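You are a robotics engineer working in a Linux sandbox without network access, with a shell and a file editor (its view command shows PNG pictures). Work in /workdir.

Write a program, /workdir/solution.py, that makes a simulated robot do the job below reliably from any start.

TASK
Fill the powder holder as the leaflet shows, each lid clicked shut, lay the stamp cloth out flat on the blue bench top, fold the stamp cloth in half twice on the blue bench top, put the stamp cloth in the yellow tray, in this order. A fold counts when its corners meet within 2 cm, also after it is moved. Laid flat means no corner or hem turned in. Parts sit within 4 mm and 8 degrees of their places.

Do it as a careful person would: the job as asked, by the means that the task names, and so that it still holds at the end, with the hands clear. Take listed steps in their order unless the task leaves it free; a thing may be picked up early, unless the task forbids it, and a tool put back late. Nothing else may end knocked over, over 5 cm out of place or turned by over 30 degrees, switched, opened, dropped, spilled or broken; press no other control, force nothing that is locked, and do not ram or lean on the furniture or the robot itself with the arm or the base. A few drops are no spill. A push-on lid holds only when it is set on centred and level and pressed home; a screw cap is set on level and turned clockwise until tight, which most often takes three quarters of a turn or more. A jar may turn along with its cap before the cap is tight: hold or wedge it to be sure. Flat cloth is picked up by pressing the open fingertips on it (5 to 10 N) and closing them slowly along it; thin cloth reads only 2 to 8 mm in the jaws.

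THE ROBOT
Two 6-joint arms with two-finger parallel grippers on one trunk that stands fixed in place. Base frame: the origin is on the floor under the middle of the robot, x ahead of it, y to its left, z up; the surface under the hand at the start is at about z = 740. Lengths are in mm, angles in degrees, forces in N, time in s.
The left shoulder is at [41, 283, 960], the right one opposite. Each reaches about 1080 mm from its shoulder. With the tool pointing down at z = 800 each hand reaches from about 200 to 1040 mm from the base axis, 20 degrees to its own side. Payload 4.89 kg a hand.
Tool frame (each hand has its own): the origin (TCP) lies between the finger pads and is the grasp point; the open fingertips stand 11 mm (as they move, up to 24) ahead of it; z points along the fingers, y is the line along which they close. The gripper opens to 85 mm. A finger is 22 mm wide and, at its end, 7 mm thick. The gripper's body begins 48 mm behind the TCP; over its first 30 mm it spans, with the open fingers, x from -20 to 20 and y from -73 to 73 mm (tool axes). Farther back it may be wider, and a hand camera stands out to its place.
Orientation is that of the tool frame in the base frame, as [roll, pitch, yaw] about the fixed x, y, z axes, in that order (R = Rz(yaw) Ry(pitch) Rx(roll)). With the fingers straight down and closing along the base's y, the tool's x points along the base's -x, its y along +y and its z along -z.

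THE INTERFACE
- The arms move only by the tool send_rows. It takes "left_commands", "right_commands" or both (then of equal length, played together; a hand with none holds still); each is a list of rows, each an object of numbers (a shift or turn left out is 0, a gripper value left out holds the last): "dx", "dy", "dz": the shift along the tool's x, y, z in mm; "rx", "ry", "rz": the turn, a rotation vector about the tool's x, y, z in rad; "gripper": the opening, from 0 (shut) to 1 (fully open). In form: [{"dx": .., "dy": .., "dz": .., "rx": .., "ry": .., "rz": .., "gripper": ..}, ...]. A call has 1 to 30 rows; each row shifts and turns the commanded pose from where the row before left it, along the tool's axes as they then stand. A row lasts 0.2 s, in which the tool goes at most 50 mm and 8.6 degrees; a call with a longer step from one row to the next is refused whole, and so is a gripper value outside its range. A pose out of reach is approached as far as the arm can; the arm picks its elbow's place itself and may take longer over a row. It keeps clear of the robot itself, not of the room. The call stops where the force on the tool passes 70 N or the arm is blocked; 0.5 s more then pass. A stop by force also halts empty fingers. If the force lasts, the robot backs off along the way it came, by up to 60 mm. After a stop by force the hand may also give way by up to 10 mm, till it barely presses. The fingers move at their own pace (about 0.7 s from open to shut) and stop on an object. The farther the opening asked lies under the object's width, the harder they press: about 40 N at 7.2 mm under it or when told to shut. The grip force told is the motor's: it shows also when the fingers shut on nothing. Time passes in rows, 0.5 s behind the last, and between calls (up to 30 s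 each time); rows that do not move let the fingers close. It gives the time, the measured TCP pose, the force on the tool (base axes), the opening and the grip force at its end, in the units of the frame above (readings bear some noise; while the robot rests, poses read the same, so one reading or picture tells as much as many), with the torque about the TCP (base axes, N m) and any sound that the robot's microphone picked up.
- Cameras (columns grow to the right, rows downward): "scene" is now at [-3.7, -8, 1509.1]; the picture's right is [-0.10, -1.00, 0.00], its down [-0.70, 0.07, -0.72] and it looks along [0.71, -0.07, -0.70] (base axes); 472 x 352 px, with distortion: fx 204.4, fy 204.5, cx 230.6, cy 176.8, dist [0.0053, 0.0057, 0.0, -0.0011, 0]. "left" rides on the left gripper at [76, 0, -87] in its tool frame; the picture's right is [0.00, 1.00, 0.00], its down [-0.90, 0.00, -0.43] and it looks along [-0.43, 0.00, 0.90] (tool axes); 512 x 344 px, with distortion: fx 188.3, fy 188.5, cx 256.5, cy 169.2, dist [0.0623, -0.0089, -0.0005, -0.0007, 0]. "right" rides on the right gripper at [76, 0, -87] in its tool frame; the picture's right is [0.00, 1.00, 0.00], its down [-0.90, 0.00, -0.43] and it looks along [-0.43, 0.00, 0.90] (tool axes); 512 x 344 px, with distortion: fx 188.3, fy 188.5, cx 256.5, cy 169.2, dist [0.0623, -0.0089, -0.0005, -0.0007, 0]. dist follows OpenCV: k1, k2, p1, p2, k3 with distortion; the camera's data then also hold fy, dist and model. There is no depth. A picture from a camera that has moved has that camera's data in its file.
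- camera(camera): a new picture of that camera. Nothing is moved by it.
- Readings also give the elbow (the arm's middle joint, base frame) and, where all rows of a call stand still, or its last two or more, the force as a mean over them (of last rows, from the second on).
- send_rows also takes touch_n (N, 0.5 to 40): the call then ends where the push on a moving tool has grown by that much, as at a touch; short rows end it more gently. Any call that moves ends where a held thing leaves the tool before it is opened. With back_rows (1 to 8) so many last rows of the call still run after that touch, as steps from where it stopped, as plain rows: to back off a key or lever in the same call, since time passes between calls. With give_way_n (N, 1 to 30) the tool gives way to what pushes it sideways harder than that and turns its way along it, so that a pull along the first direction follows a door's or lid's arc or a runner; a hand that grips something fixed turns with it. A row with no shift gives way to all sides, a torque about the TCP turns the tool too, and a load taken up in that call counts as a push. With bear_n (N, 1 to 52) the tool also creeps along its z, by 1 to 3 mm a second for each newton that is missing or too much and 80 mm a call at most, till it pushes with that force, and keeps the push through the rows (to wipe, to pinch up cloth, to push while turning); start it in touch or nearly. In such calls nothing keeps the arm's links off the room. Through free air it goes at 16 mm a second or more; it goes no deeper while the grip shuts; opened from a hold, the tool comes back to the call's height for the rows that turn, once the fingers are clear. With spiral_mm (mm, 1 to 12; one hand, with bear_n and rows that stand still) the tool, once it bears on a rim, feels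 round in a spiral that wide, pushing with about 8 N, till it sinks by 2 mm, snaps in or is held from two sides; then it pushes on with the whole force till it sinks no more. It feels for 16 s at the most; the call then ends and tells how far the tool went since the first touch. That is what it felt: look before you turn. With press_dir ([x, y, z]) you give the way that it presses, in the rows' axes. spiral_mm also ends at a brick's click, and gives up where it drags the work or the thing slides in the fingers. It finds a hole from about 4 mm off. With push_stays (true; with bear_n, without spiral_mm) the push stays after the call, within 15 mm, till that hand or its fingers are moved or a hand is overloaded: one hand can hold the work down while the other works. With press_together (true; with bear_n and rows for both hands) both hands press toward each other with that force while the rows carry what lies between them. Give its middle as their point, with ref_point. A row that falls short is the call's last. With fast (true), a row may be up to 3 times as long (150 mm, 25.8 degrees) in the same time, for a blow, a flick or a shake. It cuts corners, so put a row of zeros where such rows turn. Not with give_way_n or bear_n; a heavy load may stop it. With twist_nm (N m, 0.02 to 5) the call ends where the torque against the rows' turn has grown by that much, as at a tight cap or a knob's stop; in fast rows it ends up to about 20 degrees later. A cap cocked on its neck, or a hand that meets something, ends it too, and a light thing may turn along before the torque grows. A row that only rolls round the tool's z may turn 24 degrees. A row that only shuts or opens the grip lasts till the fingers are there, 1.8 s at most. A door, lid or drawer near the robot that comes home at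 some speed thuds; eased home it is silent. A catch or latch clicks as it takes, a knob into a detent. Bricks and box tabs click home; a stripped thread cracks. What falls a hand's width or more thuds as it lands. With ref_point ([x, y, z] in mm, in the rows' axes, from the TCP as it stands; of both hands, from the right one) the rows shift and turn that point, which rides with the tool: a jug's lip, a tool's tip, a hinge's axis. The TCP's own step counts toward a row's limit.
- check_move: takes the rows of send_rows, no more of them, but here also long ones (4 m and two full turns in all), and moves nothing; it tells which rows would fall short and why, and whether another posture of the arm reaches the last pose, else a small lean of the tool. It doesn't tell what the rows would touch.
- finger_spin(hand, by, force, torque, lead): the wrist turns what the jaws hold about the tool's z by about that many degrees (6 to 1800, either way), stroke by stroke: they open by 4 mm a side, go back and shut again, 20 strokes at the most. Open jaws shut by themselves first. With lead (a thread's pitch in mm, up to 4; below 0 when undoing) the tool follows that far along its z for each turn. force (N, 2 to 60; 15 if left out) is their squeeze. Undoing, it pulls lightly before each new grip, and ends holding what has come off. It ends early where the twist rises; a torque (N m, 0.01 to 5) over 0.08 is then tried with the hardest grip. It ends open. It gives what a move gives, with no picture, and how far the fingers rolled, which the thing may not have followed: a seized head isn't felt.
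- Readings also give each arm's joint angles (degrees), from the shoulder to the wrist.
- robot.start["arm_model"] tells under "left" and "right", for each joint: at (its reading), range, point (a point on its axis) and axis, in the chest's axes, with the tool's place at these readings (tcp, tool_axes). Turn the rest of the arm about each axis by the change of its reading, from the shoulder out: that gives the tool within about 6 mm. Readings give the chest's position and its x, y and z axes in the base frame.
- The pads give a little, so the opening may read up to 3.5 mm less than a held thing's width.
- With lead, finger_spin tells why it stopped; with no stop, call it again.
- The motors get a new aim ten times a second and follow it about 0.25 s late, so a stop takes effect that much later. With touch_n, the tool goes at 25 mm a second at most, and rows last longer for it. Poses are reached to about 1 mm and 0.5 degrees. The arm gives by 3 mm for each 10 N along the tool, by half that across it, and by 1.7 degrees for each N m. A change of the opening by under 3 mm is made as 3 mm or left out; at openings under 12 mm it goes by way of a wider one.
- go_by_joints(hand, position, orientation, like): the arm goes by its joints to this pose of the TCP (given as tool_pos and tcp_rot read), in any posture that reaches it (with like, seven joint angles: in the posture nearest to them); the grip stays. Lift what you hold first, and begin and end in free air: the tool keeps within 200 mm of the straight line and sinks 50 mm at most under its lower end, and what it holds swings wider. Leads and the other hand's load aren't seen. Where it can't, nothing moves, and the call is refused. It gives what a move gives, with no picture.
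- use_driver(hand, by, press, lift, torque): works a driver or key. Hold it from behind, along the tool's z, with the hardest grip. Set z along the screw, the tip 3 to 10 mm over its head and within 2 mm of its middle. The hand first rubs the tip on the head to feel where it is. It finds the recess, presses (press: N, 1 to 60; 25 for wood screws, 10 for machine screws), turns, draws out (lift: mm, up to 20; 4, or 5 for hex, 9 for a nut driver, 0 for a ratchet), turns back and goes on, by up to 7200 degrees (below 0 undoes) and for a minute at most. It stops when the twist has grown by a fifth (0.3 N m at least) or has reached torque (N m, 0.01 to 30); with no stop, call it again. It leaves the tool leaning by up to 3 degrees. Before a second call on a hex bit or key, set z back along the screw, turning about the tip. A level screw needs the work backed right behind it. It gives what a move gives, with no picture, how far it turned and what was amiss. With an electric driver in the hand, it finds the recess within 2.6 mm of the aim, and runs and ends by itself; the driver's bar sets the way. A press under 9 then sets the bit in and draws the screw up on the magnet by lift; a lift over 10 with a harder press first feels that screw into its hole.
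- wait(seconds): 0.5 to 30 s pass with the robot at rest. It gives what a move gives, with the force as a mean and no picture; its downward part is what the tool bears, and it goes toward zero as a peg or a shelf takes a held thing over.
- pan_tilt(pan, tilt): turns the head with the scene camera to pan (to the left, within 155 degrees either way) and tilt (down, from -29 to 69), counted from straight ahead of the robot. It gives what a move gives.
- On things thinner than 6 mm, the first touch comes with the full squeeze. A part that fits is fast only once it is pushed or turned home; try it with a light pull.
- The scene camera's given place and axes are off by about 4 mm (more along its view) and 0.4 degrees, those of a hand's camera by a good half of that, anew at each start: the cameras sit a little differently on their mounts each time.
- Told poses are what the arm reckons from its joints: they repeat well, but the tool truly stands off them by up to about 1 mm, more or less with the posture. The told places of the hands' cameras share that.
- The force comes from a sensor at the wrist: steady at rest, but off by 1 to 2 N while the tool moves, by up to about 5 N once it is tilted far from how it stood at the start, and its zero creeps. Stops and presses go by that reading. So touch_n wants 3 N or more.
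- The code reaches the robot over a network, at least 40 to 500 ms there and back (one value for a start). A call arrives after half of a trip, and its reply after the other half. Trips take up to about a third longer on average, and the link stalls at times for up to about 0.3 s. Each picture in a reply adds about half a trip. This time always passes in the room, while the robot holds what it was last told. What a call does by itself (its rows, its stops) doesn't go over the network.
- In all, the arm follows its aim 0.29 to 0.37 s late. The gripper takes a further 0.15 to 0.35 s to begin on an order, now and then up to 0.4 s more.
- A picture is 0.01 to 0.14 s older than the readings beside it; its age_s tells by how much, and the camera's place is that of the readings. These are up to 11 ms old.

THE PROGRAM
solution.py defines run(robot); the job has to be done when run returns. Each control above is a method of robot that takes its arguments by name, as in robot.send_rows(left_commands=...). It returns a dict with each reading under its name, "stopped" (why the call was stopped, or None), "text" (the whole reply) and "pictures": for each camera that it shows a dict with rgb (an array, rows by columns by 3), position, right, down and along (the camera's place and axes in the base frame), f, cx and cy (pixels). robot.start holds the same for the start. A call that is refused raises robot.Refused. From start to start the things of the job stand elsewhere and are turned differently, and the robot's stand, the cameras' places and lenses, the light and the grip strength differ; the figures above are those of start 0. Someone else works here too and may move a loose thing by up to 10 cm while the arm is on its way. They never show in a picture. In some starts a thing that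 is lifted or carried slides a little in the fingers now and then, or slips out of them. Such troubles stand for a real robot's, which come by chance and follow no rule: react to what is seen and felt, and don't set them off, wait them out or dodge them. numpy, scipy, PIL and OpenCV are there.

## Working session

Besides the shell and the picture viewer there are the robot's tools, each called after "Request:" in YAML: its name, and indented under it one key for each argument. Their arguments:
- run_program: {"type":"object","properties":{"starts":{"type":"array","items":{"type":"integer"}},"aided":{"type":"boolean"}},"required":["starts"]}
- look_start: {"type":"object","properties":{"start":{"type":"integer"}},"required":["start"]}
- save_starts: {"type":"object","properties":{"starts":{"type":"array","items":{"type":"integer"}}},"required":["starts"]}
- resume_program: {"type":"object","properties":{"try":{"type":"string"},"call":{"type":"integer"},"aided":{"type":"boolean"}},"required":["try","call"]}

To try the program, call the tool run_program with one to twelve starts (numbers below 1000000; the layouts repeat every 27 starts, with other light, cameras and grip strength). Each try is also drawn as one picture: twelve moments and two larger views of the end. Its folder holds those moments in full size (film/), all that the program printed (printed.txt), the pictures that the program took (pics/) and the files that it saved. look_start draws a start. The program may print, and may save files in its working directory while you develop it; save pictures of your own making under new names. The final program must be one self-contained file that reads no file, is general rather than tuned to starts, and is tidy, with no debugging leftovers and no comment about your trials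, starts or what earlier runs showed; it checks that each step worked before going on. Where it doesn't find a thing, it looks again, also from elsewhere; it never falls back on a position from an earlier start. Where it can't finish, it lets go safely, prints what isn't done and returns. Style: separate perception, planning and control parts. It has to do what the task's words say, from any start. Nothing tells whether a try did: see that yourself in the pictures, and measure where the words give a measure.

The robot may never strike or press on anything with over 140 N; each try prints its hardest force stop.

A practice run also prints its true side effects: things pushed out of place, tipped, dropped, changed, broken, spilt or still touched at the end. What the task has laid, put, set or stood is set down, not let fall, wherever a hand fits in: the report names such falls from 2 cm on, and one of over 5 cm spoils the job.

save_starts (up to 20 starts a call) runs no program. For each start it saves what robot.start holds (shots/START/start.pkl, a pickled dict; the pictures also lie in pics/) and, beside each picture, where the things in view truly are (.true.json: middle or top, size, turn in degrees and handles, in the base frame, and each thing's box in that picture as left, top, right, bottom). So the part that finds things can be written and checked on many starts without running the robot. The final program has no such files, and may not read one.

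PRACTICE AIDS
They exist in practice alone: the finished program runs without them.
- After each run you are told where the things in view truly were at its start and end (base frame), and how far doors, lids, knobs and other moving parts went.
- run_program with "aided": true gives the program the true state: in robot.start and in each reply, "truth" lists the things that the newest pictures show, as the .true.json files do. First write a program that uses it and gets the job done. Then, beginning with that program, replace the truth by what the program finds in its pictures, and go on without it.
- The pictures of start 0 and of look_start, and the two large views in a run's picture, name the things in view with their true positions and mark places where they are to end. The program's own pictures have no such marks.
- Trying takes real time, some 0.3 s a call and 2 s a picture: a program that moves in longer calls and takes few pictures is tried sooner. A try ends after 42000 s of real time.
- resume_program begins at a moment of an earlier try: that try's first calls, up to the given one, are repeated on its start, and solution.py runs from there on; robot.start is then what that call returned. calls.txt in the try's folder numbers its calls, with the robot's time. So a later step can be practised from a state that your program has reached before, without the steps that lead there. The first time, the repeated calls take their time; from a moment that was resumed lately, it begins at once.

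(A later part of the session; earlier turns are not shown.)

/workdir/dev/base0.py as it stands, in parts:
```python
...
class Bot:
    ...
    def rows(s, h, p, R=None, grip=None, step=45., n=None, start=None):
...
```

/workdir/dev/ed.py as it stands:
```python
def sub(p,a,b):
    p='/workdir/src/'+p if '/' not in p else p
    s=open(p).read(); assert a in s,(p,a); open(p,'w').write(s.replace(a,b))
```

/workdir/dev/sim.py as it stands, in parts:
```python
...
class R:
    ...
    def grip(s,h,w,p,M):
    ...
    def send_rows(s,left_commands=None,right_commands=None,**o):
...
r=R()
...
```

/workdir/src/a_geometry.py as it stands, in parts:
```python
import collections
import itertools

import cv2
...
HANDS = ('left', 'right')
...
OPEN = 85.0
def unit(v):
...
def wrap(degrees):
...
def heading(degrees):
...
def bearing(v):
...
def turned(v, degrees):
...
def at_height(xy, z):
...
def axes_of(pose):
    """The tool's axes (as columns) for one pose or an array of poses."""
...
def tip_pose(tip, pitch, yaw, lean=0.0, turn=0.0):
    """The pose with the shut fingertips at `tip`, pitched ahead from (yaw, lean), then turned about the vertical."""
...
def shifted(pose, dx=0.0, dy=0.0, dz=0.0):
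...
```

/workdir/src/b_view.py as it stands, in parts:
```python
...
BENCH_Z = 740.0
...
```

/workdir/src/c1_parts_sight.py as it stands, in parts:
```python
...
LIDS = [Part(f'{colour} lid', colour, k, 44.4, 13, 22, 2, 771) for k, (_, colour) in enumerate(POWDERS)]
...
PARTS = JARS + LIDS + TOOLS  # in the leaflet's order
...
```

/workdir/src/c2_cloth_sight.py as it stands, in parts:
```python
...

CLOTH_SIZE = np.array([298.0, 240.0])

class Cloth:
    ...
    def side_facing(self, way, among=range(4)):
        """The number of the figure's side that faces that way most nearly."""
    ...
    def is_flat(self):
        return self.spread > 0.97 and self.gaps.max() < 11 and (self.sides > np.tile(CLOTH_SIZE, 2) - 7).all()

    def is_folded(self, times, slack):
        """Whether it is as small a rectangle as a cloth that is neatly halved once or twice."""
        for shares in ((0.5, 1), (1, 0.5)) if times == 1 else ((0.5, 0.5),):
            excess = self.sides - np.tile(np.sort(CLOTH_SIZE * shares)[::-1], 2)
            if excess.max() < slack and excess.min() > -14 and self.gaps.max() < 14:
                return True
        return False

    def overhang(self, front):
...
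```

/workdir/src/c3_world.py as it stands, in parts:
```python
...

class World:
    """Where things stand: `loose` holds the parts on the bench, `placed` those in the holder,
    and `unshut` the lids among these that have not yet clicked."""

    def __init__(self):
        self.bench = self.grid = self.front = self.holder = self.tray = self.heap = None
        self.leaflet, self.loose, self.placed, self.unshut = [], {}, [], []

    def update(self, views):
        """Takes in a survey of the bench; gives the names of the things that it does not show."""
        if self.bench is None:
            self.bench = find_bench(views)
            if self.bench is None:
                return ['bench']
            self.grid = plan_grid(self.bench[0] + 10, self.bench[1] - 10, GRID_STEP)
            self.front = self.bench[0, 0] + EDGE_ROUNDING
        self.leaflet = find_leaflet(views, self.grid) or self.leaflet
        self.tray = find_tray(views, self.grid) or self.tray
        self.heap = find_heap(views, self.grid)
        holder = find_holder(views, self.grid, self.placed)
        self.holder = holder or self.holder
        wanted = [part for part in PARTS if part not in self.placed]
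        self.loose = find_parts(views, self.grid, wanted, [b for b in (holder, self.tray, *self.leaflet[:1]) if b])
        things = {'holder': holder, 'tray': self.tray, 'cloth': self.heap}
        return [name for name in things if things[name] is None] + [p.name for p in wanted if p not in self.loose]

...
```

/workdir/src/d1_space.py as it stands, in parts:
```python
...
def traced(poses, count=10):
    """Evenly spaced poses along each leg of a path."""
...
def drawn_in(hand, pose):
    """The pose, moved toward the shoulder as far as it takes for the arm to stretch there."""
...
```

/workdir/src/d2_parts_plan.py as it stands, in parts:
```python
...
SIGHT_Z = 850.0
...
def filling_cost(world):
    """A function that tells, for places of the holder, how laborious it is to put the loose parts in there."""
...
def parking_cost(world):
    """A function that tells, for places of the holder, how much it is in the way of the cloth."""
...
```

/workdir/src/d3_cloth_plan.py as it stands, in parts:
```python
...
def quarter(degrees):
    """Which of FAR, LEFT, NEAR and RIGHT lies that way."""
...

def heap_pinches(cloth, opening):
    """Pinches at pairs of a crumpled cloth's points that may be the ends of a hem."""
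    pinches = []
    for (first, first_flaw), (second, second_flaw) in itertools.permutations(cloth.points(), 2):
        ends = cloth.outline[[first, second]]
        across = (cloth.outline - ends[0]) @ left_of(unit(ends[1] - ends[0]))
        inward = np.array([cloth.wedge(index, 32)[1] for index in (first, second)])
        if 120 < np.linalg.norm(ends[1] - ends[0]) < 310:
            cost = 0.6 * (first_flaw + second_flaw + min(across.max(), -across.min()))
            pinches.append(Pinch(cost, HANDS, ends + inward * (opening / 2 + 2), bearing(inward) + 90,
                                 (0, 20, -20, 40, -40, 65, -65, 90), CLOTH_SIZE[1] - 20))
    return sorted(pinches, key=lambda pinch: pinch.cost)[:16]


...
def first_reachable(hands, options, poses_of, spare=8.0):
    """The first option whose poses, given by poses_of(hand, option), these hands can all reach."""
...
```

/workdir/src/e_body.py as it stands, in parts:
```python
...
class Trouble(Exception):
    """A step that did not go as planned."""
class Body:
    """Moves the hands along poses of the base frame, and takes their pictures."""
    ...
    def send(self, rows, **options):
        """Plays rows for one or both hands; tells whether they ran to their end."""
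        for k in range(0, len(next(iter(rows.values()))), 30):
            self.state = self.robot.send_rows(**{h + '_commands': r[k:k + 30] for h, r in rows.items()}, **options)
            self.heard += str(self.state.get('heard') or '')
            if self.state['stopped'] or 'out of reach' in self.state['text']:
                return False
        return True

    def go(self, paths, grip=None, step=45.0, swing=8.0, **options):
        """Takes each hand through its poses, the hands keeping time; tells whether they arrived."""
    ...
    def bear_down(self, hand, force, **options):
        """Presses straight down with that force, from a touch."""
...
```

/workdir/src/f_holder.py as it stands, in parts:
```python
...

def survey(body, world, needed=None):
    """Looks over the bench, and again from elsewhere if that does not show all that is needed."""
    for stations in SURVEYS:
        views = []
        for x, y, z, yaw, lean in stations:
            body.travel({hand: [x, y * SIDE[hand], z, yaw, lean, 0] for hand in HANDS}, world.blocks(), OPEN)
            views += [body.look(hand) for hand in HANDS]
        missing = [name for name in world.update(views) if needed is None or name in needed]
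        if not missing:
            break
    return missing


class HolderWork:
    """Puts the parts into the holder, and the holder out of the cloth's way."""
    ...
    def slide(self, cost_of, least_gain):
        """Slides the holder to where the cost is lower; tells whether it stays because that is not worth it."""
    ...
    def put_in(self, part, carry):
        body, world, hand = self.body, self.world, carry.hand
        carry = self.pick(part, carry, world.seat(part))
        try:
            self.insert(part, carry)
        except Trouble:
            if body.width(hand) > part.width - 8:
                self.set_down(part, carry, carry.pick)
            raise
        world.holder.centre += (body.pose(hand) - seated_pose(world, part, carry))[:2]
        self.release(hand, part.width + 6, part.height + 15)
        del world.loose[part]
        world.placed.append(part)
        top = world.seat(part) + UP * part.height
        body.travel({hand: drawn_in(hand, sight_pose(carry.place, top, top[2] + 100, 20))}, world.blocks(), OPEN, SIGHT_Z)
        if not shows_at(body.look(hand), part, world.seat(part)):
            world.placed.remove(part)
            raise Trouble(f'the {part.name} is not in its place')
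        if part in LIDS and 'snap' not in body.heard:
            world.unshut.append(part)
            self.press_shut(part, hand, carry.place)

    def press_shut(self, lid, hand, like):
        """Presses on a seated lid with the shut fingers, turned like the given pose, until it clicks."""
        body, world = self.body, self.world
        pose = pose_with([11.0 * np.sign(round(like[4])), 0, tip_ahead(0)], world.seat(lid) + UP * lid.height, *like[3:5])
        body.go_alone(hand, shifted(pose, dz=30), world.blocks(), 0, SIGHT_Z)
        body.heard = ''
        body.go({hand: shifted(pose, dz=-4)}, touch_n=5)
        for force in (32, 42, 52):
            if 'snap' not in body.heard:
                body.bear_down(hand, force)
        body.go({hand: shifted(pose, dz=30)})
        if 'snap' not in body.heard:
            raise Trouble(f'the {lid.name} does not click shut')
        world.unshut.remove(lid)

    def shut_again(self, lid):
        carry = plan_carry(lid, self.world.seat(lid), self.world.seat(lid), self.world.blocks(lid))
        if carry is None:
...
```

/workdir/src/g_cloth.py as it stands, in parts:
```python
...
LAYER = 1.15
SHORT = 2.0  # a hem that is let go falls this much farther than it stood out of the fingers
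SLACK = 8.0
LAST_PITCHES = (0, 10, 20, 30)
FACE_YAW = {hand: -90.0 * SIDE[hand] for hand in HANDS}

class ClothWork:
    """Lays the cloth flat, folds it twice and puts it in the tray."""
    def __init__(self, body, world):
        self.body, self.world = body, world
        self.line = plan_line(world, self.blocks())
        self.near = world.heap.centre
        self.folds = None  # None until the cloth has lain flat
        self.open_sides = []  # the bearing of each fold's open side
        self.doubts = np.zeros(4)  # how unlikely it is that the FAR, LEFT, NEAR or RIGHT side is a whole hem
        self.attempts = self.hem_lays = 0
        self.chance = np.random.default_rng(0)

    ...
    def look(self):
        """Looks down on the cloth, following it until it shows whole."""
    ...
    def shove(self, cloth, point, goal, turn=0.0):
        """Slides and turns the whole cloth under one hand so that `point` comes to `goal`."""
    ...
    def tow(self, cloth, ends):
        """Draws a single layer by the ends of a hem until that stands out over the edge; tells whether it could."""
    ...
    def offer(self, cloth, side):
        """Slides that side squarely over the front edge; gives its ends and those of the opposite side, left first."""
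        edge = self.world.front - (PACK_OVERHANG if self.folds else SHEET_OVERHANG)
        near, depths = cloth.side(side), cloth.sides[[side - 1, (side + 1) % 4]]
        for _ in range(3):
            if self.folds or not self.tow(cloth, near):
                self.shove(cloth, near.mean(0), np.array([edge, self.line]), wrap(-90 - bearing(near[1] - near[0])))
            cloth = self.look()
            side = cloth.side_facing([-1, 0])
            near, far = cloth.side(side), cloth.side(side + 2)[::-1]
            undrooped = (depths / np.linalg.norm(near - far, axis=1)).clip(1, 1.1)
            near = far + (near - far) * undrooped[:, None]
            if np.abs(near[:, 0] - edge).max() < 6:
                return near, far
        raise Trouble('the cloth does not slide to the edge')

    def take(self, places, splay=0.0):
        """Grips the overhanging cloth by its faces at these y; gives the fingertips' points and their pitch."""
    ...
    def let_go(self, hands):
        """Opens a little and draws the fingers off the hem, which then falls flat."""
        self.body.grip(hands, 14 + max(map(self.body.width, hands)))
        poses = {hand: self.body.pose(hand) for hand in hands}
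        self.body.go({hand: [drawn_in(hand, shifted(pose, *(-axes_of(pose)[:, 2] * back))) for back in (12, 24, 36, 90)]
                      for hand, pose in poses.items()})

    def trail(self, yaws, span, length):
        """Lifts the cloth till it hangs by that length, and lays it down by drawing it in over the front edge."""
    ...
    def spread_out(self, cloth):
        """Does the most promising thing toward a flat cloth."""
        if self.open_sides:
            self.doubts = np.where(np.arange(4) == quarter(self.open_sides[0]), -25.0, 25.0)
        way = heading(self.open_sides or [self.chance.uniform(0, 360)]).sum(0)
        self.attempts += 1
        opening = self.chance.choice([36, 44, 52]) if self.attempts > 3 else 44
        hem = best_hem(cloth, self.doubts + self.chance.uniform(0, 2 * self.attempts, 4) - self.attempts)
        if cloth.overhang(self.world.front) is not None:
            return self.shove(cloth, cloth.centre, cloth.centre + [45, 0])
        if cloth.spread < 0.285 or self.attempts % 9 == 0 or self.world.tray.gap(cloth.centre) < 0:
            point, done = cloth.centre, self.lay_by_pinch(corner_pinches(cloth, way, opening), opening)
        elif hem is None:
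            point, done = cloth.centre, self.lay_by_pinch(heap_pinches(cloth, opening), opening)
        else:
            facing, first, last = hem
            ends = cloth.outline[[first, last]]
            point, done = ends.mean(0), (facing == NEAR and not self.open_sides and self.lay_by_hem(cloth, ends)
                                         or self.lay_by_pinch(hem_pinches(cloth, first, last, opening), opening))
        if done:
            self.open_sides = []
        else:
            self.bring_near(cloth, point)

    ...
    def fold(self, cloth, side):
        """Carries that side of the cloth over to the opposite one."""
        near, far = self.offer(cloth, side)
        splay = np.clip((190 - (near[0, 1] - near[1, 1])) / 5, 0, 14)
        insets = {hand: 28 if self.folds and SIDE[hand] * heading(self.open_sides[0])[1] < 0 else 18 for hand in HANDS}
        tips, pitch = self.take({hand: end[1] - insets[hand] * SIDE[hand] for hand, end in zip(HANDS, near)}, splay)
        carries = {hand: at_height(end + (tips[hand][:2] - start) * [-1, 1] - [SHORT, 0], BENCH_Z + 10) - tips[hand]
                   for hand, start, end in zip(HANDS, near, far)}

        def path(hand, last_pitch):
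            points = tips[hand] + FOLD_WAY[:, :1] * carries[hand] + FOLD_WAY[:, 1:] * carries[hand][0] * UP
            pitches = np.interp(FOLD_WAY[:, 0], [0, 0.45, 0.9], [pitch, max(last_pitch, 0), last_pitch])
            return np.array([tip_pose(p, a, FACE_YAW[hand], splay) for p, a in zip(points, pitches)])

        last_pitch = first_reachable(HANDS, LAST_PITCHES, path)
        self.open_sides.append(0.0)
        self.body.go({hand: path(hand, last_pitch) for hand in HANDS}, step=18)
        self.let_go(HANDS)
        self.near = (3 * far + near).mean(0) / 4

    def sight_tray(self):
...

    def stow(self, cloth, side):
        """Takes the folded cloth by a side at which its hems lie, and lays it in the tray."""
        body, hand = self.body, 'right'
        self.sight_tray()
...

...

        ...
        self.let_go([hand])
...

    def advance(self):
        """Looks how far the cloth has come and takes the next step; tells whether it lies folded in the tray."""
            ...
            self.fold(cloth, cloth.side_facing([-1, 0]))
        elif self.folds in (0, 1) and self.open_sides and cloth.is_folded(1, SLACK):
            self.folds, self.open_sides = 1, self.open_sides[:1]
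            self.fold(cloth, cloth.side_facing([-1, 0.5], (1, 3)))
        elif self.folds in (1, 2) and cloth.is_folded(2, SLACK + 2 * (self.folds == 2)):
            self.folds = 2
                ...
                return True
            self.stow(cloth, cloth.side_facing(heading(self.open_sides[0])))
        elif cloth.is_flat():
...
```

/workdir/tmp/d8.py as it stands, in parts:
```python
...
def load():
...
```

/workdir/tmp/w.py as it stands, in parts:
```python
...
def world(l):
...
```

```bash
cd /workdir && cat src/d2_parts_plan.py
```

```text
# ======================================================================================
# Planning: the holder and the parts. A hand reaches farther the more it leans.
# ======================================================================================

LEANS = np.array([0, -10, -20, -28, -35, -44, -52])
LEAN_COSTS = np.array([0.0, 0.02, 0.08, 0.2, 0.5, 2.4, 3.5, 30.0])  # the last stands for out of reach
RELAY_COST = 1.5
CROSSING = 260.0  # how far a hand works on the other hand's side
CAMERA = np.array([76.0, 0.0, -87.0])
SIGHT_Z = 850.0
YAWS = np.arange(0, 360, 7.5)
CLOTH_LINE = 10.0  # the y at which the cloth is best worked
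CLOTH_ROOM = (350.0, 250.0)  # how far that work extends behind the front edge, and to either side

Carry = collections.namedtuple('Carry', 'cost hand pick place')
Slide = collections.namedtuple('Slide', 'hand opening width poses goal')


def grip_pose(point, width, yaw, lean):
    """The pose that grips the upright line through `point`, with the fingertips down to its height."""
    lean = np.asarray(lean, float)
    aside = 11.0 * np.clip(lean / 40, -0.85, 0.85)
    rise = (11.0 - np.abs(aside)) * np.sin(np.radians(np.abs(lean)))
    local = np.stack(np.broadcast_arrays(aside, 0.0, tip_ahead(width)), -1)
    return pose_with(local, point + UP * rise[..., None], yaw, lean)


def seated_pose(world, part, carry):
    return grip_pose(world.seat(part) + UP * part.hold, part.width, *carry.place[3:5])


def sight_pose(pose, target, z, widest=35.0):
    """The pose, turned like the given one and at height z, whose camera looks down on the target past the fingers."""
    pose = np.asarray(pose, float)
    axes, way = axes_of(pose), heading(np.clip(-pose[..., 4:5], 4, widest))
    ray = axes[..., 2] * way[..., 0] - axes[..., 0] * way[..., 1]
    on_ray = target - axes @ CAMERA
    return np.concatenate([on_ray + ray * (z - on_ray[..., 2:]) / ray[..., 2:], pose[..., 3:]], -1)


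def hole_sight(world, part, carry, rise):
    """The lowest free pose near a part's hole from which the camera sees the dots past the held part."""
    hand, pose, hole, load = carry.hand, carry.place, part.hole, load_balls(part, carry.pick)
    target = at_height(world.holder.at(DOTS[[hole, hole + (1 if hole < 3 else -1)]].mean(0)), HOLDER_Z)
    widest = 4 + 10 * np.sin(np.radians(pose[3] - world.holder.turn)) ** 2
    for z in np.arange(826 + rise, 900, 6):
        sight = drawn_in(hand, sight_pose(pose, target, z, widest))
        way = traced([sight, shifted(pose, dz=z - pose[2])])
        if clearance(hand, way, part.width, world.blocks(part) + world.contents(), load).min() > 6:
            break
    return sight


def lean_needed(hand, points):
    """The number of the least lean with which the hand can work at each point."""
    yaws = bearing(points - [60.0, 420.0 * SIDE[hand]])[..., None] + 180 - 22 * SIDE[hand]
    poses = grip_pose(at_height(points, 775.0)[..., None, :], 42, yaws, LEANS)
    good = within_reach(hand, poses, 8) & (points[..., 1:] * SIDE[hand] > -CROSSING)
    return np.argmax(np.concatenate([good, np.ones_like(yaws, bool)], -1), -1)


def grip_options(hand, part, foot, lean, gape, blocks):
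    """The poses in which the hand can hold a part that stands at `foot`, with their costs."""
    poses = unwound(hand, grip_pose(foot + UP * part.hold, part.width, YAWS, lean))
    stretch, roll = arm_posture(hand, poses)[:2]
    good = within_reach(hand, poses, 4) & within_reach(hand, sight_pose(poses, foot + UP * part.height, SIGHT_Z), 1)
    good &= within_reach(hand, shifted(poses, dz=60), 1) & (foot[1] * SIDE[hand] > -CROSSING - 10)
    if not good.any():
        return poses[good], stretch[good]
    room = clearance(hand, poses, part.width + gape, blocks)
    costs = 0.04 * np.maximum(10 - room, 0) + 0.004 * np.maximum(stretch - 780, 0) + 0.0004 * np.abs(roll)
    return poses[good & (room > 1)], costs[good & (room > 1)]


def plan_carry(part, start, end, blocks, hands=HANDS):
    """The best way for one of the hands to take a part from one foothold to another; None if there is none."""
    plans = []
    for hand, (lean, lean_cost) in itertools.product(hands, zip(LEANS, LEAN_COSTS)):
        picks, pick_costs = grip_options(hand, part, start, lean, 12, blocks)
        places, place_costs = grip_options(hand, part, end, lean, 5, blocks)
        if len(picks) and len(places):
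            turns = np.abs(arm_posture(hand, picks)[1][:, None] - arm_posture(hand, places)[1])
            costs = lean_cost + pick_costs[:, None] + place_costs + 0.002 * turns + 0.1 * (hand == 'right')
            i, j = np.unravel_index(costs.argmin(), costs.shape)
            plans.append(Carry(costs[i, j], hand, picks[i], places[j]))
    return min(plans, key=lambda plan: plan.cost, default=None)


def plan_relay(world, part, limit):
    """A carry to a free spot from which the part goes on to its place at under that cost, and the spot; or None."""
    blocks = world.blocks(part)
    start, seat = at_height(world.loose[part], BENCH_Z), world.seat(part)
    spots = plan_grid(world.bench[0] + 45, world.bench[1], 20.0).reshape(-1, 2)
    room = world.room(blocks)(spots).min(1) - part.width / 2
    spots, room = spots[room > 14], room[room > 14]
    leans = {hand: LEAN_COSTS[lean_needed(hand, spots)] for hand in HANDS}
    costs = sum(np.min([np.maximum(leans[h], LEAN_COSTS[lean_needed(h, end[:2])]) for h in HANDS], 0)
                for end in (start, seat)) - 0.01 * np.minimum(room, 50) + 0.001 * np.linalg.norm(spots - start[:2], axis=1)
    for spot in at_height(spots[np.argsort(costs)[:60:3]], BENCH_Z):
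        onward = plan_carry(part, spot, seat, blocks)
        first = onward and onward.cost < limit and plan_carry(part, start, spot, blocks)
        if first:
            return first, spot
    return None


def load_balls(part, pose):
    """Balls round the foot of a part that is held in such a pose, in the tool's frame."""
    grip = grip_pose(UP * part.hold, part.width, *pose[3:5])
    ring = at_height(heading(np.arange(0, 360, 45)) * part.width / 2, 0.0)
    return [(*point, 5.0) for point in (ring - grip[:3]) @ axes_of(grip)]


def filling_cost(world):
    """A function that tells, for places of the holder, how laborious it is to put the loose parts in there."""
    low = world.bench[0] - 200
    leans = {hand: LEAN_COSTS[lean_needed(hand, plan_grid(low, world.bench[1] + 200, 6.0))] for hand in HANDS}

    def cost_at(points):
        cells = np.rint((points - low) / 6.0).astype(int)
        return np.array([leans[hand][cells[..., 0], cells[..., 1]] + 0.1 * (hand == 'right') for hand in HANDS])

    def cost(centres, turns):
        total = 0.0
        for part, place in world.loose.items():
            pick, put = cost_at(place[None]), cost_at(centres + turned(HOLES[part.hole], turns))
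            total = total + np.minimum(np.maximum(pick, put).min(0), RELAY_COST + pick.min(0) + put.min(0))
        return total

    return cost


def parking_cost(world):
    """A function that tells, for places of the holder, how much it is in the way of the cloth."""
    def cost(centres, turns):
        rim = centres[:, None] + turned(HOLDER_RIM[::4], turns[:, None])
        inside = np.minimum(world.front + CLOTH_ROOM[0] - rim[..., 0], CLOTH_ROOM[1] - np.abs(rim[..., 1] - CLOTH_LINE))
        return 0.02 * inside.max(1).clip(0)

    return cost


def holder_grips(world):
    """Ways to hold the holder where it stands: by a wall between two empty holes, or across."""
    holder, used = world.holder, {part.hole for part in world.placed}
    walls = [((HOLES[k] + HOLES[k + 1]) / 2, 749, 90, 44, 14) for k in range(3) if not used & {k, k + 1}]
    across = [((u, 0), 744, 0, OPEN, 74) for u in range(-140, 141, 20)]
    grips = []
    for hand, (local, z, turn, opening, width) in itertools.product(HANDS, walls + across):
        point = at_height(holder.at(local), z)
        flips, leans = (a.ravel() for a in np.meshgrid((0, 180), np.append(LEANS, -LEANS[1:5])))
        poses = unwound(hand, grip_pose(point, width, holder.turn + turn + flips, leans))
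        good = within_reach(hand, poses, 3) & within_reach(hand, shifted(poses, dz=75))
        good &= clearance(hand, poses, opening, world.surroundings() + world.contents()) > 3
        grips += [(0.0001 * lean ** 2 + 0.001 * abs(local[0]) + 0.1 * (turn == 0), hand, opening, width, pose)
                  for pose, lean in zip(poses[good], leans[good])]
    return sorted(grips, key=lambda grip: grip[0])


def plan_slide(world, cost_of, least_gain):
    """The slide of the holder that lowers a cost most; None if none lowers it by the least gain."""
    holder, others = world.holder, world.surroundings()
    room = world.room(others)
    now = np.append(holder.centre, holder.turn)
    spots = plan_grid(world.bench[0] + 50, world.bench[1] - 50, 12.0).reshape(-1, 2)
    goals = np.array([[*spot, holder.turn + turn] for spot in spots for turn in range(-104, 105, 8)])
    costs = cost_of(goals[:, :2], goals[:, 2]) + np.abs(goals - now) @ [0.0005, 0.0005, 0.002]
    order = np.argsort(costs)
    goals = goals[order[costs[order] < cost_of(now[None, :2], now[None, 2])[0] - least_gain]]

    def gap(places):
        return room(places[:, None, :2] + turned(HOLDER_RIM, places[:, None, 2])).min(1)

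    def on_way(moves, shares):
        """Where the holder is after these shares of moves, each given as a goal and how the way there is bent."""
        return now + (moves[..., :3] - now) * np.asarray(shares)[..., None] ** moves[..., 3:] ** [1, -1, 0]

    def along(pose, moves, shares):
        places = on_way(moves, shares)
        turns = places[..., 2] - now[2]
        return np.concatenate([at_height(places[..., :2] + turned(pose[:2] - now[:2], turns), pose[2]),
                               pose[3:] + turns[..., None] * [1, 0, 0]], -1)

    least = np.minimum(7, gap(now[None])[0] - 3)
    moves = np.array([[*goal, bend] for goal in goals[(gap(goals) > 10).all(1)] for bend in (1, 2.2, 0.45)]).reshape(-1, 4)
    shares = np.linspace(0, 1, 30) ** 1.5
    for share in shares[1:-1]:
        moves = moves[(gap(on_way(moves, share)) > least).all(1)]
    grips = holder_grips(world)
    for chunk in np.array_split(moves, len(moves) // 100 + 1) if grips else ():
        reach = np.array([within_reach(hand, along(pose, chunk[:, None], shares[5::4]), 3).all(1)
                          for _, hand, _, _, pose in grips])
        for k, g in np.argwhere(reach.T):
            _, hand, opening, width, pose = grips[g]
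            poses = along(pose, chunk[k], shares[np.r_[0, 1:30:2]])
            if (np.ptp(arm_posture(hand, poses)[1]) < 180 and within_reach(hand, shifted(poses[-1], dz=60))
                    and clearance(hand, poses, opening, others).min() > 3):
                return Slide(hand, opening, width, poses, Block(chunk[k], HOLDER_Z, HOLDER_HALF, chunk[k, 2]))
    return None


def look_poses(hand, target, z, blocks):
    """Free poses at height z that look down on the target, the most upright for each of several turns."""
    yaws, leans = np.meshgrid(YAWS, [0, -12, -24, -35, -46], indexing='ij')
    poses = unwound(hand, sight_pose(pose_with(np.zeros(3), target, yaws, leans), target, z))
    good = within_reach(hand, poses, 2) & (clearance(hand, poses, OPEN, blocks) > 12)
    poses = np.array([row[fits.argmax()] for row, fits in zip(poses, good) if fits.any()]).reshape(-1, 6)
    return poses[np.argsort(poses[:, 3])]
```

```bash
cd /workdir && cat > tmp/e1.py <<'E'
exec(open('/workdir/dev/ed.py').read())
# sizes
sub('c2_cloth_sight.py', "np.array([298.0, 240.0])", "np.array([297.0, 244.0])")
sub('c2_cloth_sight.py', "self.spread > 0.97 and self.gaps.max() < 11 and (self.sides > np.tile(CLOTH_SIZE, 2) - 7).all()",
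    "self.spread > 0.965 and self.gaps.max() < 11 and (self.sides > np.tile(CLOTH_SIZE, 2) - 7.5).all()")
sub('c2_cloth_sight.py', '''    def is_folded(self, times, slack):
        """Whether it is as small a rectangle as a cloth that is neatly halved once or twice."""
        for shares in ((0.5, 1), (1, 0.5)) if times == 1 else ((0.5, 0.5),):
            excess = self.sides - np.tile(np.sort(CLOTH_SIZE * shares)[::-1], 2)
            if excess.max() < slack and excess.min() > -14 and self.gaps.max() < 14:
                return True
        return False
''', '''    def is_folded(self, times):
        """Whether it is as small a rectangle as a cloth that is neatly halved once or twice."""
        for shares in ((0.5, 1), (1, 0.5)) if times == 1 else ((0.5, 0.5),):
            size = np.tile(np.sort(CLOTH_SIZE * shares)[::-1], 2)
            excess = self.sides - size
            if (excess < np.where(size > 200, 11, 8.5)).all() and excess.min() > -13 and self.gaps.max() < 14:
                return True
        return False

    def hanging_side(self, depths, layered):
        """The ends, left first, of the side that droops over the front edge as if it lay flat, and of the far side."""
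        side = self.side_facing([-1, 0])
        near, far = self.side(side), self.side(side + 2)[::-1]
        if not layered:
            return far + (near - far) * (depths / np.linalg.norm(near - far, axis=1)).clip(1, 1.1)[:, None], far
        way, middle = unit((far - near).sum(0)), far.mean(0)
        return [ends - np.outer((ends - middle) @ way + depth, way) for ends, depth in ((near, depths.mean()), (far, 0))]
''')
sub('d3_cloth_plan.py', '''def heap_pinches(cloth, opening):''', '''def heap_pinches(cloth, doubts, opening):''')
sub('d3_cloth_plan.py', '''            cost = 0.6 * (first_flaw + second_flaw + min(across.max(), -across.min()))
''', '''            cost = 0.6 * (first_flaw + second_flaw + min(across.max(), -across.min()))
            cost += doubts[quarter(bearing(ends.mean(0) - cloth.centre))]
''')
g='g_cloth.py'
sub(g, "heap_pinches(cloth, opening)", "heap_pinches(cloth, self.doubts, opening)")
sub(g, '''SHORT = 2.0  # a hem that is let go falls this much farther than it stood out of the fingers
SLACK = 8.0
LAST_PITCHES = (0, 10, 20, 30)
''', '''OVERSHOOT = 2.5  # corners curl back a little when a hem is let go
LAST_PITCHES = (-20, -10, 0, 10, 20, 30)
''')
sub(g, '''        for _ in range(3):
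            if self.folds or not self.tow(cloth, near):
                self.shove(cloth, near.mean(0), np.array([edge, self.line]), wrap(-90 - bearing(near[1] - near[0])))
            cloth = self.look()
            side = cloth.side_facing([-1, 0])
            near, far = cloth.side(side), cloth.side(side + 2)[::-1]
            undrooped = (depths / np.linalg.norm(near - far, axis=1)).clip(1, 1.1)
            near = far + (near - far) * undrooped[:, None]
            if np.abs(near[:, 0] - edge).max() < 6:
                return near, far
''', '''        for tolerance in (6, 7.5, 9):
            if self.folds or not self.tow(cloth, near):
                self.shove(cloth, near.mean(0), np.array([edge, self.line]), wrap(-90 - bearing(near[1] - near[0])))
            cloth = self.look()
            near, far = cloth.hanging_side(depths, self.folds > 0)
            if np.abs(near[:, 0] - edge).max() < tolerance:
                return near, far
''')
sub(g, '''        poses = {hand: self.body.pose(hand) for hand in hands}
        self.body.go({hand: [drawn_in(hand, shifted(pose, *(-axes_of(pose)[:, 2] * back))) for back in (12, 24, 36, 90)]
                      for hand, pose in poses.items()})
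''', '''        poses = {hand: self.body.pose(hand) for hand in hands}
        way = unit(sum(-axes_of(pose)[:, 2] for pose in poses.values()))
        self.body.go({hand: [drawn_in(hand, shifted(pose, *way * back)) for back in (12, 24, 36, 90)]
                      for hand, pose in poses.items()})
''')
sub(g, "- [SHORT, 0], BENCH_Z + 10)", "+ [OVERSHOOT, 0], BENCH_Z + 10)")
sub(g, "cloth.spread < 0.285", "cloth.spread < 0.28")
s=open('/workdir/src/'+g).read()
a=s.index("    def stow("); b=s.index("    def advance(")
s=s[:a]+'''    def stow(self, cloth):
        """Takes the folded cloth by its hems, near its corners, and lays it in the tray."""
        body, hand = self.body, 'right'
        self.sight_tray()
        near, far = self.offer(cloth, cloth.side_facing(heading(self.open_sides[0])))
        tips, pitch = self.take({hand: near[0, 1] - 42 if heading(self.open_sides[1])[1] > 0 else near[1, 1] + 42})
        tip, tray = tips[hand], self.world.tray
        length = far[:, 0].mean() - tip[0]
        body.go({hand: [tip_pose(tip + length * np.array([x, 0, z]), pitch * (1 - x), FACE_YAW[hand])
                        for x, z in ((0.05, 0.2), (0.35, 0.55), (0.8, 1.0), (1, 1.5))]}, step=18)
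        turn = (tray.turn + 45) % 90 - 45
        end = at_height(tray.centre - turned((near + far).mean(0) / 2 - tip[:2] - [6, 0], turn), BENCH_Z + 14)

        def path(hand, first_pitch):
            reach = length - 2 - 0.4 * first_pitch
            steps = ((reach, length + 60, first_pitch), (reach, length, first_pitch), (0, 0, 20))
            return np.array([tip_pose(end + at_height(heading(turn) * x, z), angle, FACE_YAW[hand], turn=turn)
                             for x, z, angle in steps])

        poses = path(hand, first_reachable([hand], (0, 10, 20, 30), path))
        if body.go({hand: poses[0]}, step=22):
            body.go({hand: traced(poses, 4)[1:]}, step=12)
        self.let_go([hand])
        self.near, self.open_sides = tray.centre, [way + turn for way in self.open_sides]

'''+s[b:]
open('/workdir/src/'+g,'w').write(s)
sub(g, "cloth.is_folded(1, SLACK)", "cloth.is_folded(1)")
sub(g, "self.folds in (1, 2) and cloth.is_folded(2, SLACK + 2 * (self.folds == 2))", "len(self.open_sides) == 2 and self.folds and cloth.is_folded(2)")
sub(g, "self.stow(cloth, cloth.side_facing(heading(self.open_sides[0])))", "self.stow(cloth)")
sub(g, "        self.near = world.heap.centre\n        self.folds", "        self.near = world.heap.centre\n        self.folds")

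f='f_holder.py'
sub(f, '''        if part in LIDS and 'snap' not in body.heard:
            world.unshut.append(part)
            self.press_shut(part, hand, carry.place)

    def press_shut(self, lid, hand, like):
        """Presses on a seated lid with the shut fingers, turned like the given pose, until it clicks."""
''', '''        if part in LIDS:
            world.unshut += [part] * ('snap' not in body.heard)
            self.press_shut(part, hand, carry.place)

    def press_shut(self, lid, hand, like):
        """Presses a seated lid home with the shut fingers, turned like the given pose; harder until it has clicked."""
''')
sub(f, '''        for force in (32, 42, 52):
            if 'snap' not in body.heard:
                body.bear_down(hand, force)
        body.go({hand: shifted(pose, dz=30)})
        if 'snap' not in body.heard:
            raise Trouble(f'the {lid.name} does not click shut')
        world.unshut.remove(lid)
''', '''        for force in (32, 42, 52):
            body.bear_down(hand, force)
            if lid in world.unshut and 'snap' in body.heard:
                world.unshut.remove(lid)
            if lid not in world.unshut:
                break
        body.go({hand: shifted(pose, dz=30)})
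        if lid in world.unshut:
            raise Trouble(f'the {lid.name} does not click shut')
''')
E
python3 tmp/e1.py && sed -n '/def advance/,$p' src/f_holder.py | head -12; cat dev/sim.py | head -60; grep -n "Refused" -r dev/*.py | head
```

```text
    def advance(self, part):
        """Puts a part in its place, or else nearer to it; tells whether it is in place for good."""
        world = self.world
        self.tries[part] += 1
        if part in world.unshut:
            self.shut_again(part)
            return True
        carry = plan_carry(part, at_height(world.loose[part], BENCH_Z), world.seat(part), world.blocks(part))
        cost = carry.cost if carry else np.inf
        relay = plan_relay(world, part, cost - RELAY_COST) if cost > LEAN_COSTS[5] else None
        if relay:
            carry, spot = relay
"""toy simulator for dry runs: python3 dev/sim.py START [tail]"""
import sys, os, json, pickle, numpy as np, cv2, time
from scipy.spatial.transform import Rotation as Ro
st=int(sys.argv[1]); os.makedirs(f'/tmp/mock/start{st}',exist_ok=True); os.chdir(f'/tmp/mock/start{st}'); open('log.txt','w')
G={}; exec(compile(open('/workdir/solution.py').read(),'/workdir/solution.py','exec'),G); globals().update({k:v for k,v in G.items() if not k.startswith('__')})
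T=json.load(open('/workdir/tmp/layouts.json'))[str(st%27)]; rng=np.random.default_rng(st)
NAME={p:(p.name.replace(' jar',' powder jar').replace(' lid',' jar lid').replace('dabber','anti static dabber').replace('brush','powder brush')) for p in PARTS}
B=np.array(T['blue bench top']['top'][:2]); F=B[0]-269
def rgb(r,b,l): return 120*np.exp(np.array([r,0,b])-(r+b)/3+l)*[.8,1,1.1]
C=dict(blue=rgb(0,0,0),white=rgb(.14,-.12,.38),gold=rgb(.3,-.51,0),teal=rgb(-.6,-.11,-.4),red=rgb(1.1,-.14,-.5),violet=rgb(.42,.4,-.27),black=rgb(.14,-.1,-1),brown=rgb(.38,-.32,-.45),wood=rgb(.48,-.53,-.3),yellow=rgb(.36,-1,-.1),purple=rgb(.3,.23,-.25))
C.update(paper=C['white'],slate=C['black']); K=np.array([[188.3,0,256.5],[0,188.3,169.2],[0,0,1]]); DIST=[.0623,-.0089,-.0005,-.0007,0]
uv=np.stack(np.meshgrid(np.arange(512.),np.arange(344.)),-1).reshape(-1,1,2); RAY=np.c_[cv2.undistortPoints(uv,K,np.array(DIST))[:,0],np.ones(len(uv))].astype(np.float32)
class R:
    Refused=RuntimeError
    def __init__(s):
        s.s=dict(clock=0.,stopped=None,text=''); s.n=0; s.pics=0; s.held={}; s.mount={h:rng.normal(size=6)*[1.7,1.7,3.5,.15,.15,.15] for h in HANDS}
        for h,p in (('left',[588.8,209.5,1007.6]),('right',[614.8,-329.2,1059.6])): s.s.update({h+'_tool_pos':p,h+'_tcp_rot':[180,0,180],h+'_width':85.,h+'_contact_force':[0,0,0],h+'_grip_force':0})
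        s.start=s.s; t=T['powder holder']; s.H=Block(t['centre'],758,HOLDER_HALF,t['yaw']); s.P={p:at_height(T[NAME[p]]['centre'],740.) for p in PARTS}
        t=T.get('yellow tray',dict(centre=B+[-60,-380],yaw=0)); s.Y=Block(t['centre'],762,(100,105),t['yaw']); t=T.get('powder leaflet'); s.L=np.array(t['centre'][:2]) if t else B+[170,370]
        t=T['stamp cloth']; q=np.array(t['corners'])[:,:2]; s.Q=cv2.convexHull(np.float32(np.vstack([q,np.array(t['centre'][:2])+heading(np.arange(0,360,60))*[85,80]])))[:,0]; s.warned=set()
    def warn(s,*a):
        if (s.n,a[0]) not in s.warned: s.warned.add((s.n,a[0])); print('call',s.n,*a,[f.name for f in __import__('traceback').extract_stack() if 'solution' in f.filename and f.name not in('g','send','go','run','persist','<lambda>')][-3:])
    def wait(s,seconds): return s.s
    def frame(s,h): return np.array(s.s[h+'_tool_pos']),Ro.from_euler('xyz',s.s[h+'_tcp_rot'],degrees=True).as_matrix()
    def support(s,p,f):
        d=np.linalg.norm(f[:2]-s.H.at(HOLES[p.hole]))
        return (p.seat+2*(p in LIDS) if d<1 else 778.5 if p in LIDS else 758) if s.H.gap(f)<0 else 740,d
    def put(s,h,p,M):
        s.s[h+'_tool_pos']=p.tolist(); s.s[h+'_tcp_rot']=Ro.from_matrix(M).as_euler('xyz',degrees=True).tolist()
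        if h in s.held:
            o,l,u=s.held[h]
            if o=='H':
                old=s.H; s.H=Block(p+M@l,758,HOLDER_HALF,float(bearing(M@u)))
                for q,f in s.P.items():
                    if f[2]>742: f[:2]=s.H.at(turned(f[:2]-old.centre,-old.turn))
            else: s.P[o]=p+M@l
    def grip(s,h,w,p,M):
        if h in s.held:
            if w>s.s[h+'_width']:
                o=s.held.pop(h)[0]
                if o!='H':
                    z=s.support(o,s.P[o])[0]
                    if s.P[o][2]-z>3: s.warn('dropped',o.name,s.P[o][2]-z)
                    s.P[o][2]=min(z,s.P[o][2]+1)
                s.s[h+'_width']=w
            return
        tip=p+M[:,2]*21
        if w<1 and s.s[h+'_width']>20:
            for o,f in s.P.items():
                if np.linalg.norm(tip[:2]-f[:2])<14 and tip[2]<f[2]+o.height and s.s[h+'_width']<80:
                    l=(f-p)@M; l[1]=0; s.held[h]=(o,l,0); s.s[h+'_width']=o.width-.5; return
            if s.H.gap(tip)<0 and tip[2]<760:
                s.held[h]=('H',(at_height(s.H.centre,0)-p)@M,at_height(heading(s.H.turn),0)@M); s.s[h+'_width']=74 if s.s[h+'_width']>80 else 14; return
            if Heap(s.Q,0).gap(tip)<12 and tip[2]<756: s.s[h+'_width']=1.2*s.layers; return
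        s.s[h+'_width']=w
    layers=1
    def send_rows(s,left_commands=None,right_commands=None,**o):
        s.s=dict(s.s,stopped=None,text='',heard=None); s.n+=1; tr={}; k=3 if o.get('fast') else 1
        if left_commands and right_commands: assert len(left_commands)==len(right_commands)
        for h,rows in (('left',left_commands),('right',right_commands)):
dev/mock0.py:9:    Refused=RuntimeError
dev/sim.py:14:    Refused=RuntimeError
```

```bash
cd /workdir && cat > src/h_main.py <<'E'


# ======================================================================================
# The job.
# ======================================================================================

class Job:
    """Takes the steps in their order, and looks over the bench anew whenever one of them goes wrong."""

    def __init__(self, robot):
        self.body, self.world = Body(robot), World()
        self.missing = THINGS
        self.cloth_steps = ['lay the cloth flat', 'fold it', 'fold it again', 'put it in the tray']

    def persist(self, step, needed, tries):
        """Repeats a step, for which these things have to be found, until it tells that its work is done."""
        for _ in range(tries):
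            try:
                if set(needed) & set(self.missing):
                    self.body.clear_hands()
                    self.missing = survey(self.body, self.world, needed)
                for name in set(needed) & set(self.missing):
                    raise Trouble(f'the {name} is not to be found')
                if step():
                    return True
            except Trouble as trouble:
                print(f'Looking again, as {trouble}.')
                self.missing = THINGS
        return False

    def parts_left(self):
        return [part for part in PARTS if part not in self.world.placed or part in self.world.unshut]

    def fill_holder(self):
        """Fills the holder and slides it out of the cloth's way; tells whether it is full."""
        world, work = self.world, HolderWork(self.body, self.world)
        self.persist(lambda: True, THINGS, 2)
        self.persist(lambda: work.slide(filling_cost(world), 0.7), ['holder'], 8)
        for part in PARTS * 2:
            if [left for left in self.parts_left() if left.hole == part.hole][:1] == [part]:
                self.persist(lambda: work.advance(part), ['holder', part.name], 7)
        if not self.parts_left():
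            self.persist(lambda: work.slide(parking_cost(world), 0.2), ['holder'], 8)
        return not self.parts_left()

    def put_cloth_away(self):
        if self.persist(lambda: True, ['cloth', 'tray'], 3):
            work = ClothWork(self.body, self.world)
            done = self.persist(work.advance, ['cloth'], 90)
            del self.cloth_steps[:4 if done else 0 if work.folds is None else work.folds + 1]

    def finish(self):
        undone = [f'{"shut" if part in LIDS else "put in"} the {part.name}' for part in self.parts_left()] + self.cloth_steps
        print(f'Not done: {", ".join(undone)}.' if undone else 'The job is done.')
        with contextlib.suppress(Trouble):
            self.body.clear_hands()


def run(robot):
    job = Job(robot)
    try:
        if job.fill_holder():
            job.put_cloth_away()
    finally:
        job.finish()
E
cat > tmp/e2.py <<'E'
exec(open('/workdir/dev/ed.py').read())
sub('a_geometry.py', 'import collections\nimport itertools\n', '''"""Fills the powder holder, then lays the stamp cloth flat, folds it twice and puts it in the tray.

The file runs from geometry over perception and planning to control. Lengths are in mm and angles in
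degrees, in the robot's base frame unless said otherwise.
"""
import collections
import contextlib
import itertools
''')
sub('c3_world.py', '''class World:''', '''THINGS = ['holder', 'tray', 'cloth'] + [part.name for part in PARTS]


class World:''')
sub('c3_world.py', "return ['bench']", "return THINGS")
sub('f_holder.py', '''def survey(body, world, needed=None):
    """Looks over the bench, and again from elsewhere if that does not show all that is needed."""''',
'''def survey(body, world, needed):
    """Looks over the bench, again from elsewhere if a needed thing does not show; gives the things not found."""''')
sub('f_holder.py', '''        missing = [name for name in world.update(views) if needed is None or name in needed]
        if not missing:
''', '''        missing = world.update(views)
        if not set(needed) & set(missing):
''')
sub('e_body.py', '''            self.state = self.robot.send_rows(**{h + '_commands': r[k:k + 30] for h, r in rows.items()}, **options)
''', '''            try:
                self.state = self.robot.send_rows(**{h + '_commands': r[k:k + 30] for h, r in rows.items()}, **options)
            except self.robot.Refused as refusal:
                raise Trouble('the robot refused a move') from refusal
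''')
open('/workdir/src/e_body.py','a').write('''
    def clear_hands(self):
        """Sets down whatever the hands hold, lets go of it and lifts them off the bench."""
        for hand in HANDS:
            pose, width = self.pose(hand), self.width(hand)
            if self.state[hand + '_grip_force'] > 10 and width > 1:
                self.go({hand: shifted(pose, dz=min(BENCH_Z + 24 - pose[2], -1))}, touch_n=4)
                self.grip([hand], min(width + 16, OPEN))
            pose = self.pose(hand)
            if pose[2] < SIGHT_Z - 5:
                self.go({hand: [drawn_in(hand, shifted(pose, dz=z)) for z in (15, SIGHT_Z + 10 - pose[2])]})
''')
E
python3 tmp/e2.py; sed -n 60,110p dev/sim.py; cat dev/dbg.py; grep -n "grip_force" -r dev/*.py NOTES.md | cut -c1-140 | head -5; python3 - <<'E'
import pickle
s=pickle.load(open('/workdir/shots/0/start.pkl','rb')); print([k for k in s])
E
```

```text
        for h,rows in (('left',left_commands),('right',right_commands)):
            if not rows: continue
            assert len(rows)<=30; p,M=s.frame(h)
            for r in rows:
                d=np.array([r.get(x,0) for x in('dx','dy','dz')]); w=np.array([r.get(x,0) for x in('rx','ry','rz')])
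                assert np.linalg.norm(d)<=50*k and np.degrees(np.linalg.norm(w))<=8.6*k,(d,w)
                r0=arm_posture(h,pose_from(p,M))[1]; p=p+M@d; M=M@Ro.from_rotvec(w).as_matrix(); s.put(h,p,M)
                if 'touch_n' in o: s.s['clock']+=max(0,np.linalg.norm(d)/25-.2)
                if 'gripper' in r: assert 0<=r['gripper']<=1; s.grip(h,85*r['gripper'],p,M)
                q=pose_from(p,M); a=arm_posture(h,q); held=s.held.get(h,[None])[0]
                if a[0]>814 or abs(a[1])>174 or abs(a[1]-r0)>100 or wrist_bend(h,q)>272: s.warn(h+' out of reach',q.round(),np.round(a[:2]))
                bl=[Block(f,f[2]+x.height,radius=x.width/2) for x,f in s.P.items() if x!=held and np.linalg.norm(f[:2]-(p+M[:,2]*21)[:2])>14]+[s.Y]*int(s.Y.gap(p)>0)
                if p[0]>F-15 and clearance(h,q,s.s[h+'_width'],bl)<-1.5: s.warn(h+' hits',q.round(),clearance(h,q,s.s[h+'_width'],bl).round(1))
                if hands_apart(*[pose_from(*s.frame(x)) for x in HANDS],30)<0 and not(left_commands and right_commands): s.warn('hands touch')
                tr.setdefault(h,[]).append(q)
                if held not in(None,'H'):
                    z,miss=s.support(held,s.P[held]); f=s.P[held]
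                    if any(b.gap(f)<held.width/2 and f[2]<b.top for b in bl): s.warn('load hits',f.round())
                    if 'spiral_mm' in o and miss<4:
                        p=p+at_height(s.H.at(HOLES[held.hole]),held.seat)-f; s.put(h,p,M); s.s['heard']='snap' if held in LIDS and rng.random()<.7 else None; s.s['stopped']='sank'; break
                    if f[2]<z-1.5: p=p+UP*(z-1.5-f[2]); s.put(h,p,M); s.s['stopped']='touch'; break
                elif o.get('bear_n',0)>30: s.s['heard']='snap'
        if len(tr)==2 and len(tr['left'])==len(tr['right']) and hands_apart(np.array(tr['left']),np.array(tr['right']),min(s.s['left_width'],s.s['right_width'])).min()<3: s.warn('hands touch',hands_apart(np.array(tr['left']),np.array(tr['right']),30).min().round())
        s.s['clock']+=.2*len(left_commands or right_commands)+.75
        return s.s
    def camera(s,camera):
        p,M=s.frame(camera); s.pics+=1; pic=dict(position=p+M@[76,0,-87],right=M@[0,1,0],down=M@unit([-.9,0,-.43]),along=M@unit([-.43,0,.9]),f=188.3,cx=256.5,cy=169.2,dist=DIST)
        m=s.mount[camera]; A=np.array([pic[k] for k in('right','down','along')]); o=pic['position']+m[:3]@A; A=Ro.from_rotvec(m[3:],degrees=True).as_matrix()@A
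        d=RAY@np.float32(A); d=d[:,:2]/np.minimum(d[:,2:],-1e-3); im=np.tile(np.float32(C['wood']*.9),(len(d),1)); at=lambda z:np.float32(o[:2])+d*np.float32(z-o[2])
        def paint(gap,c,z,i=slice(None)): a=np.clip(.5-gap/((o[2]-z)/170),0,1)[:,None]; im[i]=im[i]*(1-a)+a*c
        q=at(740); paint(Block(B,0,(274.5,622)).gap(q),C['blue'],740); paint(Block(s.L+[54,0],0,(150,210)).gap(q),C['white']*.85,740)
        paint(s.Y.gap(at(760)),C['yellow'],760); paint(Heap(s.Q,0).gap(at(742)),C['purple'],742); q=at(758); paint(s.H.gap(q),C['wood'],758)
        discs=[(758,c,6.5,C[n]) for c,n in zip(s.H.at(DOTS),DOT_COLOURS)]
        for x,f in s.P.items(): discs+=[(f[2]+z,f[:2],x.disc if z==x.height else x.width/2-2*(x in JARS),C[x.colour] if z==x.height else C[x.handle] if x.handle and z<56 else C[x.colour]*.75) for z in [*range(0,x.height-3,8),x.height]]
        for z,c,r,col in sorted(discs,key=lambda t:t[0]):
            e=(c-o[:2])/(z-o[2]); i=np.nonzero((abs(d[:,0]-e[0])<(r+4)/(o[2]-z))&(abs(d[:,1]-e[1])<(r+4)/(o[2]-z)))[0]; paint(np.linalg.norm(o[:2]+d[i]*(z-o[2])-c,axis=1)-r,col,z,i)
        pic['rgb']=np.uint8(np.clip(im+rng.normal(size=im.shape)*2,0,255)).reshape(344,512,3); s.s['clock']+=.3
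        return dict(pictures={camera:pic},text='',stopped=None,clock=s.s['clock'])
r=R()
if os.path.exists('/workdir/dev/simcloth.py'): exec(open('/workdir/dev/simcloth.py').read())
t0=time.time(); G['run'](r); print(st,'calls',r.n,'pics',r.pics,'clock',round(r.s['clock']),'cpu',round(time.time()-t0),'placed',sum(r.support(p,f)[1]<1.1 for p,f in r.P.items()))
print(open('log.txt').read()[-int(sys.argv[2]) if len(sys.argv)>2 else -60:])
_route = route
def route(hand, start, goal, opening, blocks, height, load=()):
    r = _route(hand, start, goal, opening, blocks, height, load)
    if r is None:
        g = unwound(hand, goal)
        log('NOROUTE', hand, np.array(start), g, 'h', height, 'reach', within_reach(hand, start, -3), within_reach(hand, g, -3), np.round(arm_posture(hand, start)[:2]), np.round(arm_posture(hand, g)[:2]), 'cl', clearance(hand, start, opening, blocks, load), clearance(hand, g, opening, blocks, load))
    return r
dev/bot1.py:40:            log(f"{tag} {h[0]}: t={r['clock']} real={time.time()-T0:.0f} p={r[h+'_tool_pos']} rot={r[h+'_tcp_rot']} F={r[h+'_
dev/e2.py:3:    print(f"{tag}: t={r['clock']} real={time.time()-T0:.0f} p={r[h+'_tool_pos']} rot={r[h+'_tcp_rot']} F={r[h+'_contact_force']}
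dev/sim.py:17:        for h,p in (('left',[588.8,209.5,1007.6]),('right',[614.8,-329.2,1059.6])): s.s.update({h+'_tool_pos':p,h+'_tcp_rot':[
['stopped', 'text', 'clock', 'left_tool_pos', 'left_tcp_rot', 'left_contact_force', 'left_wrist_torque', 'left_width', 'left_grip_force', 'left_joint angles', 'left_elbow', 'right_tool_pos', 'right_tcp_rot', 'right_contact_force', 'right_wrist_torque', 'right_width', 'right_grip_force', 'right_joint angles', 'right_elbow', 'chest position', 'chest axes', 'head pan, tilt', 'pictures', 'arm_model']
```

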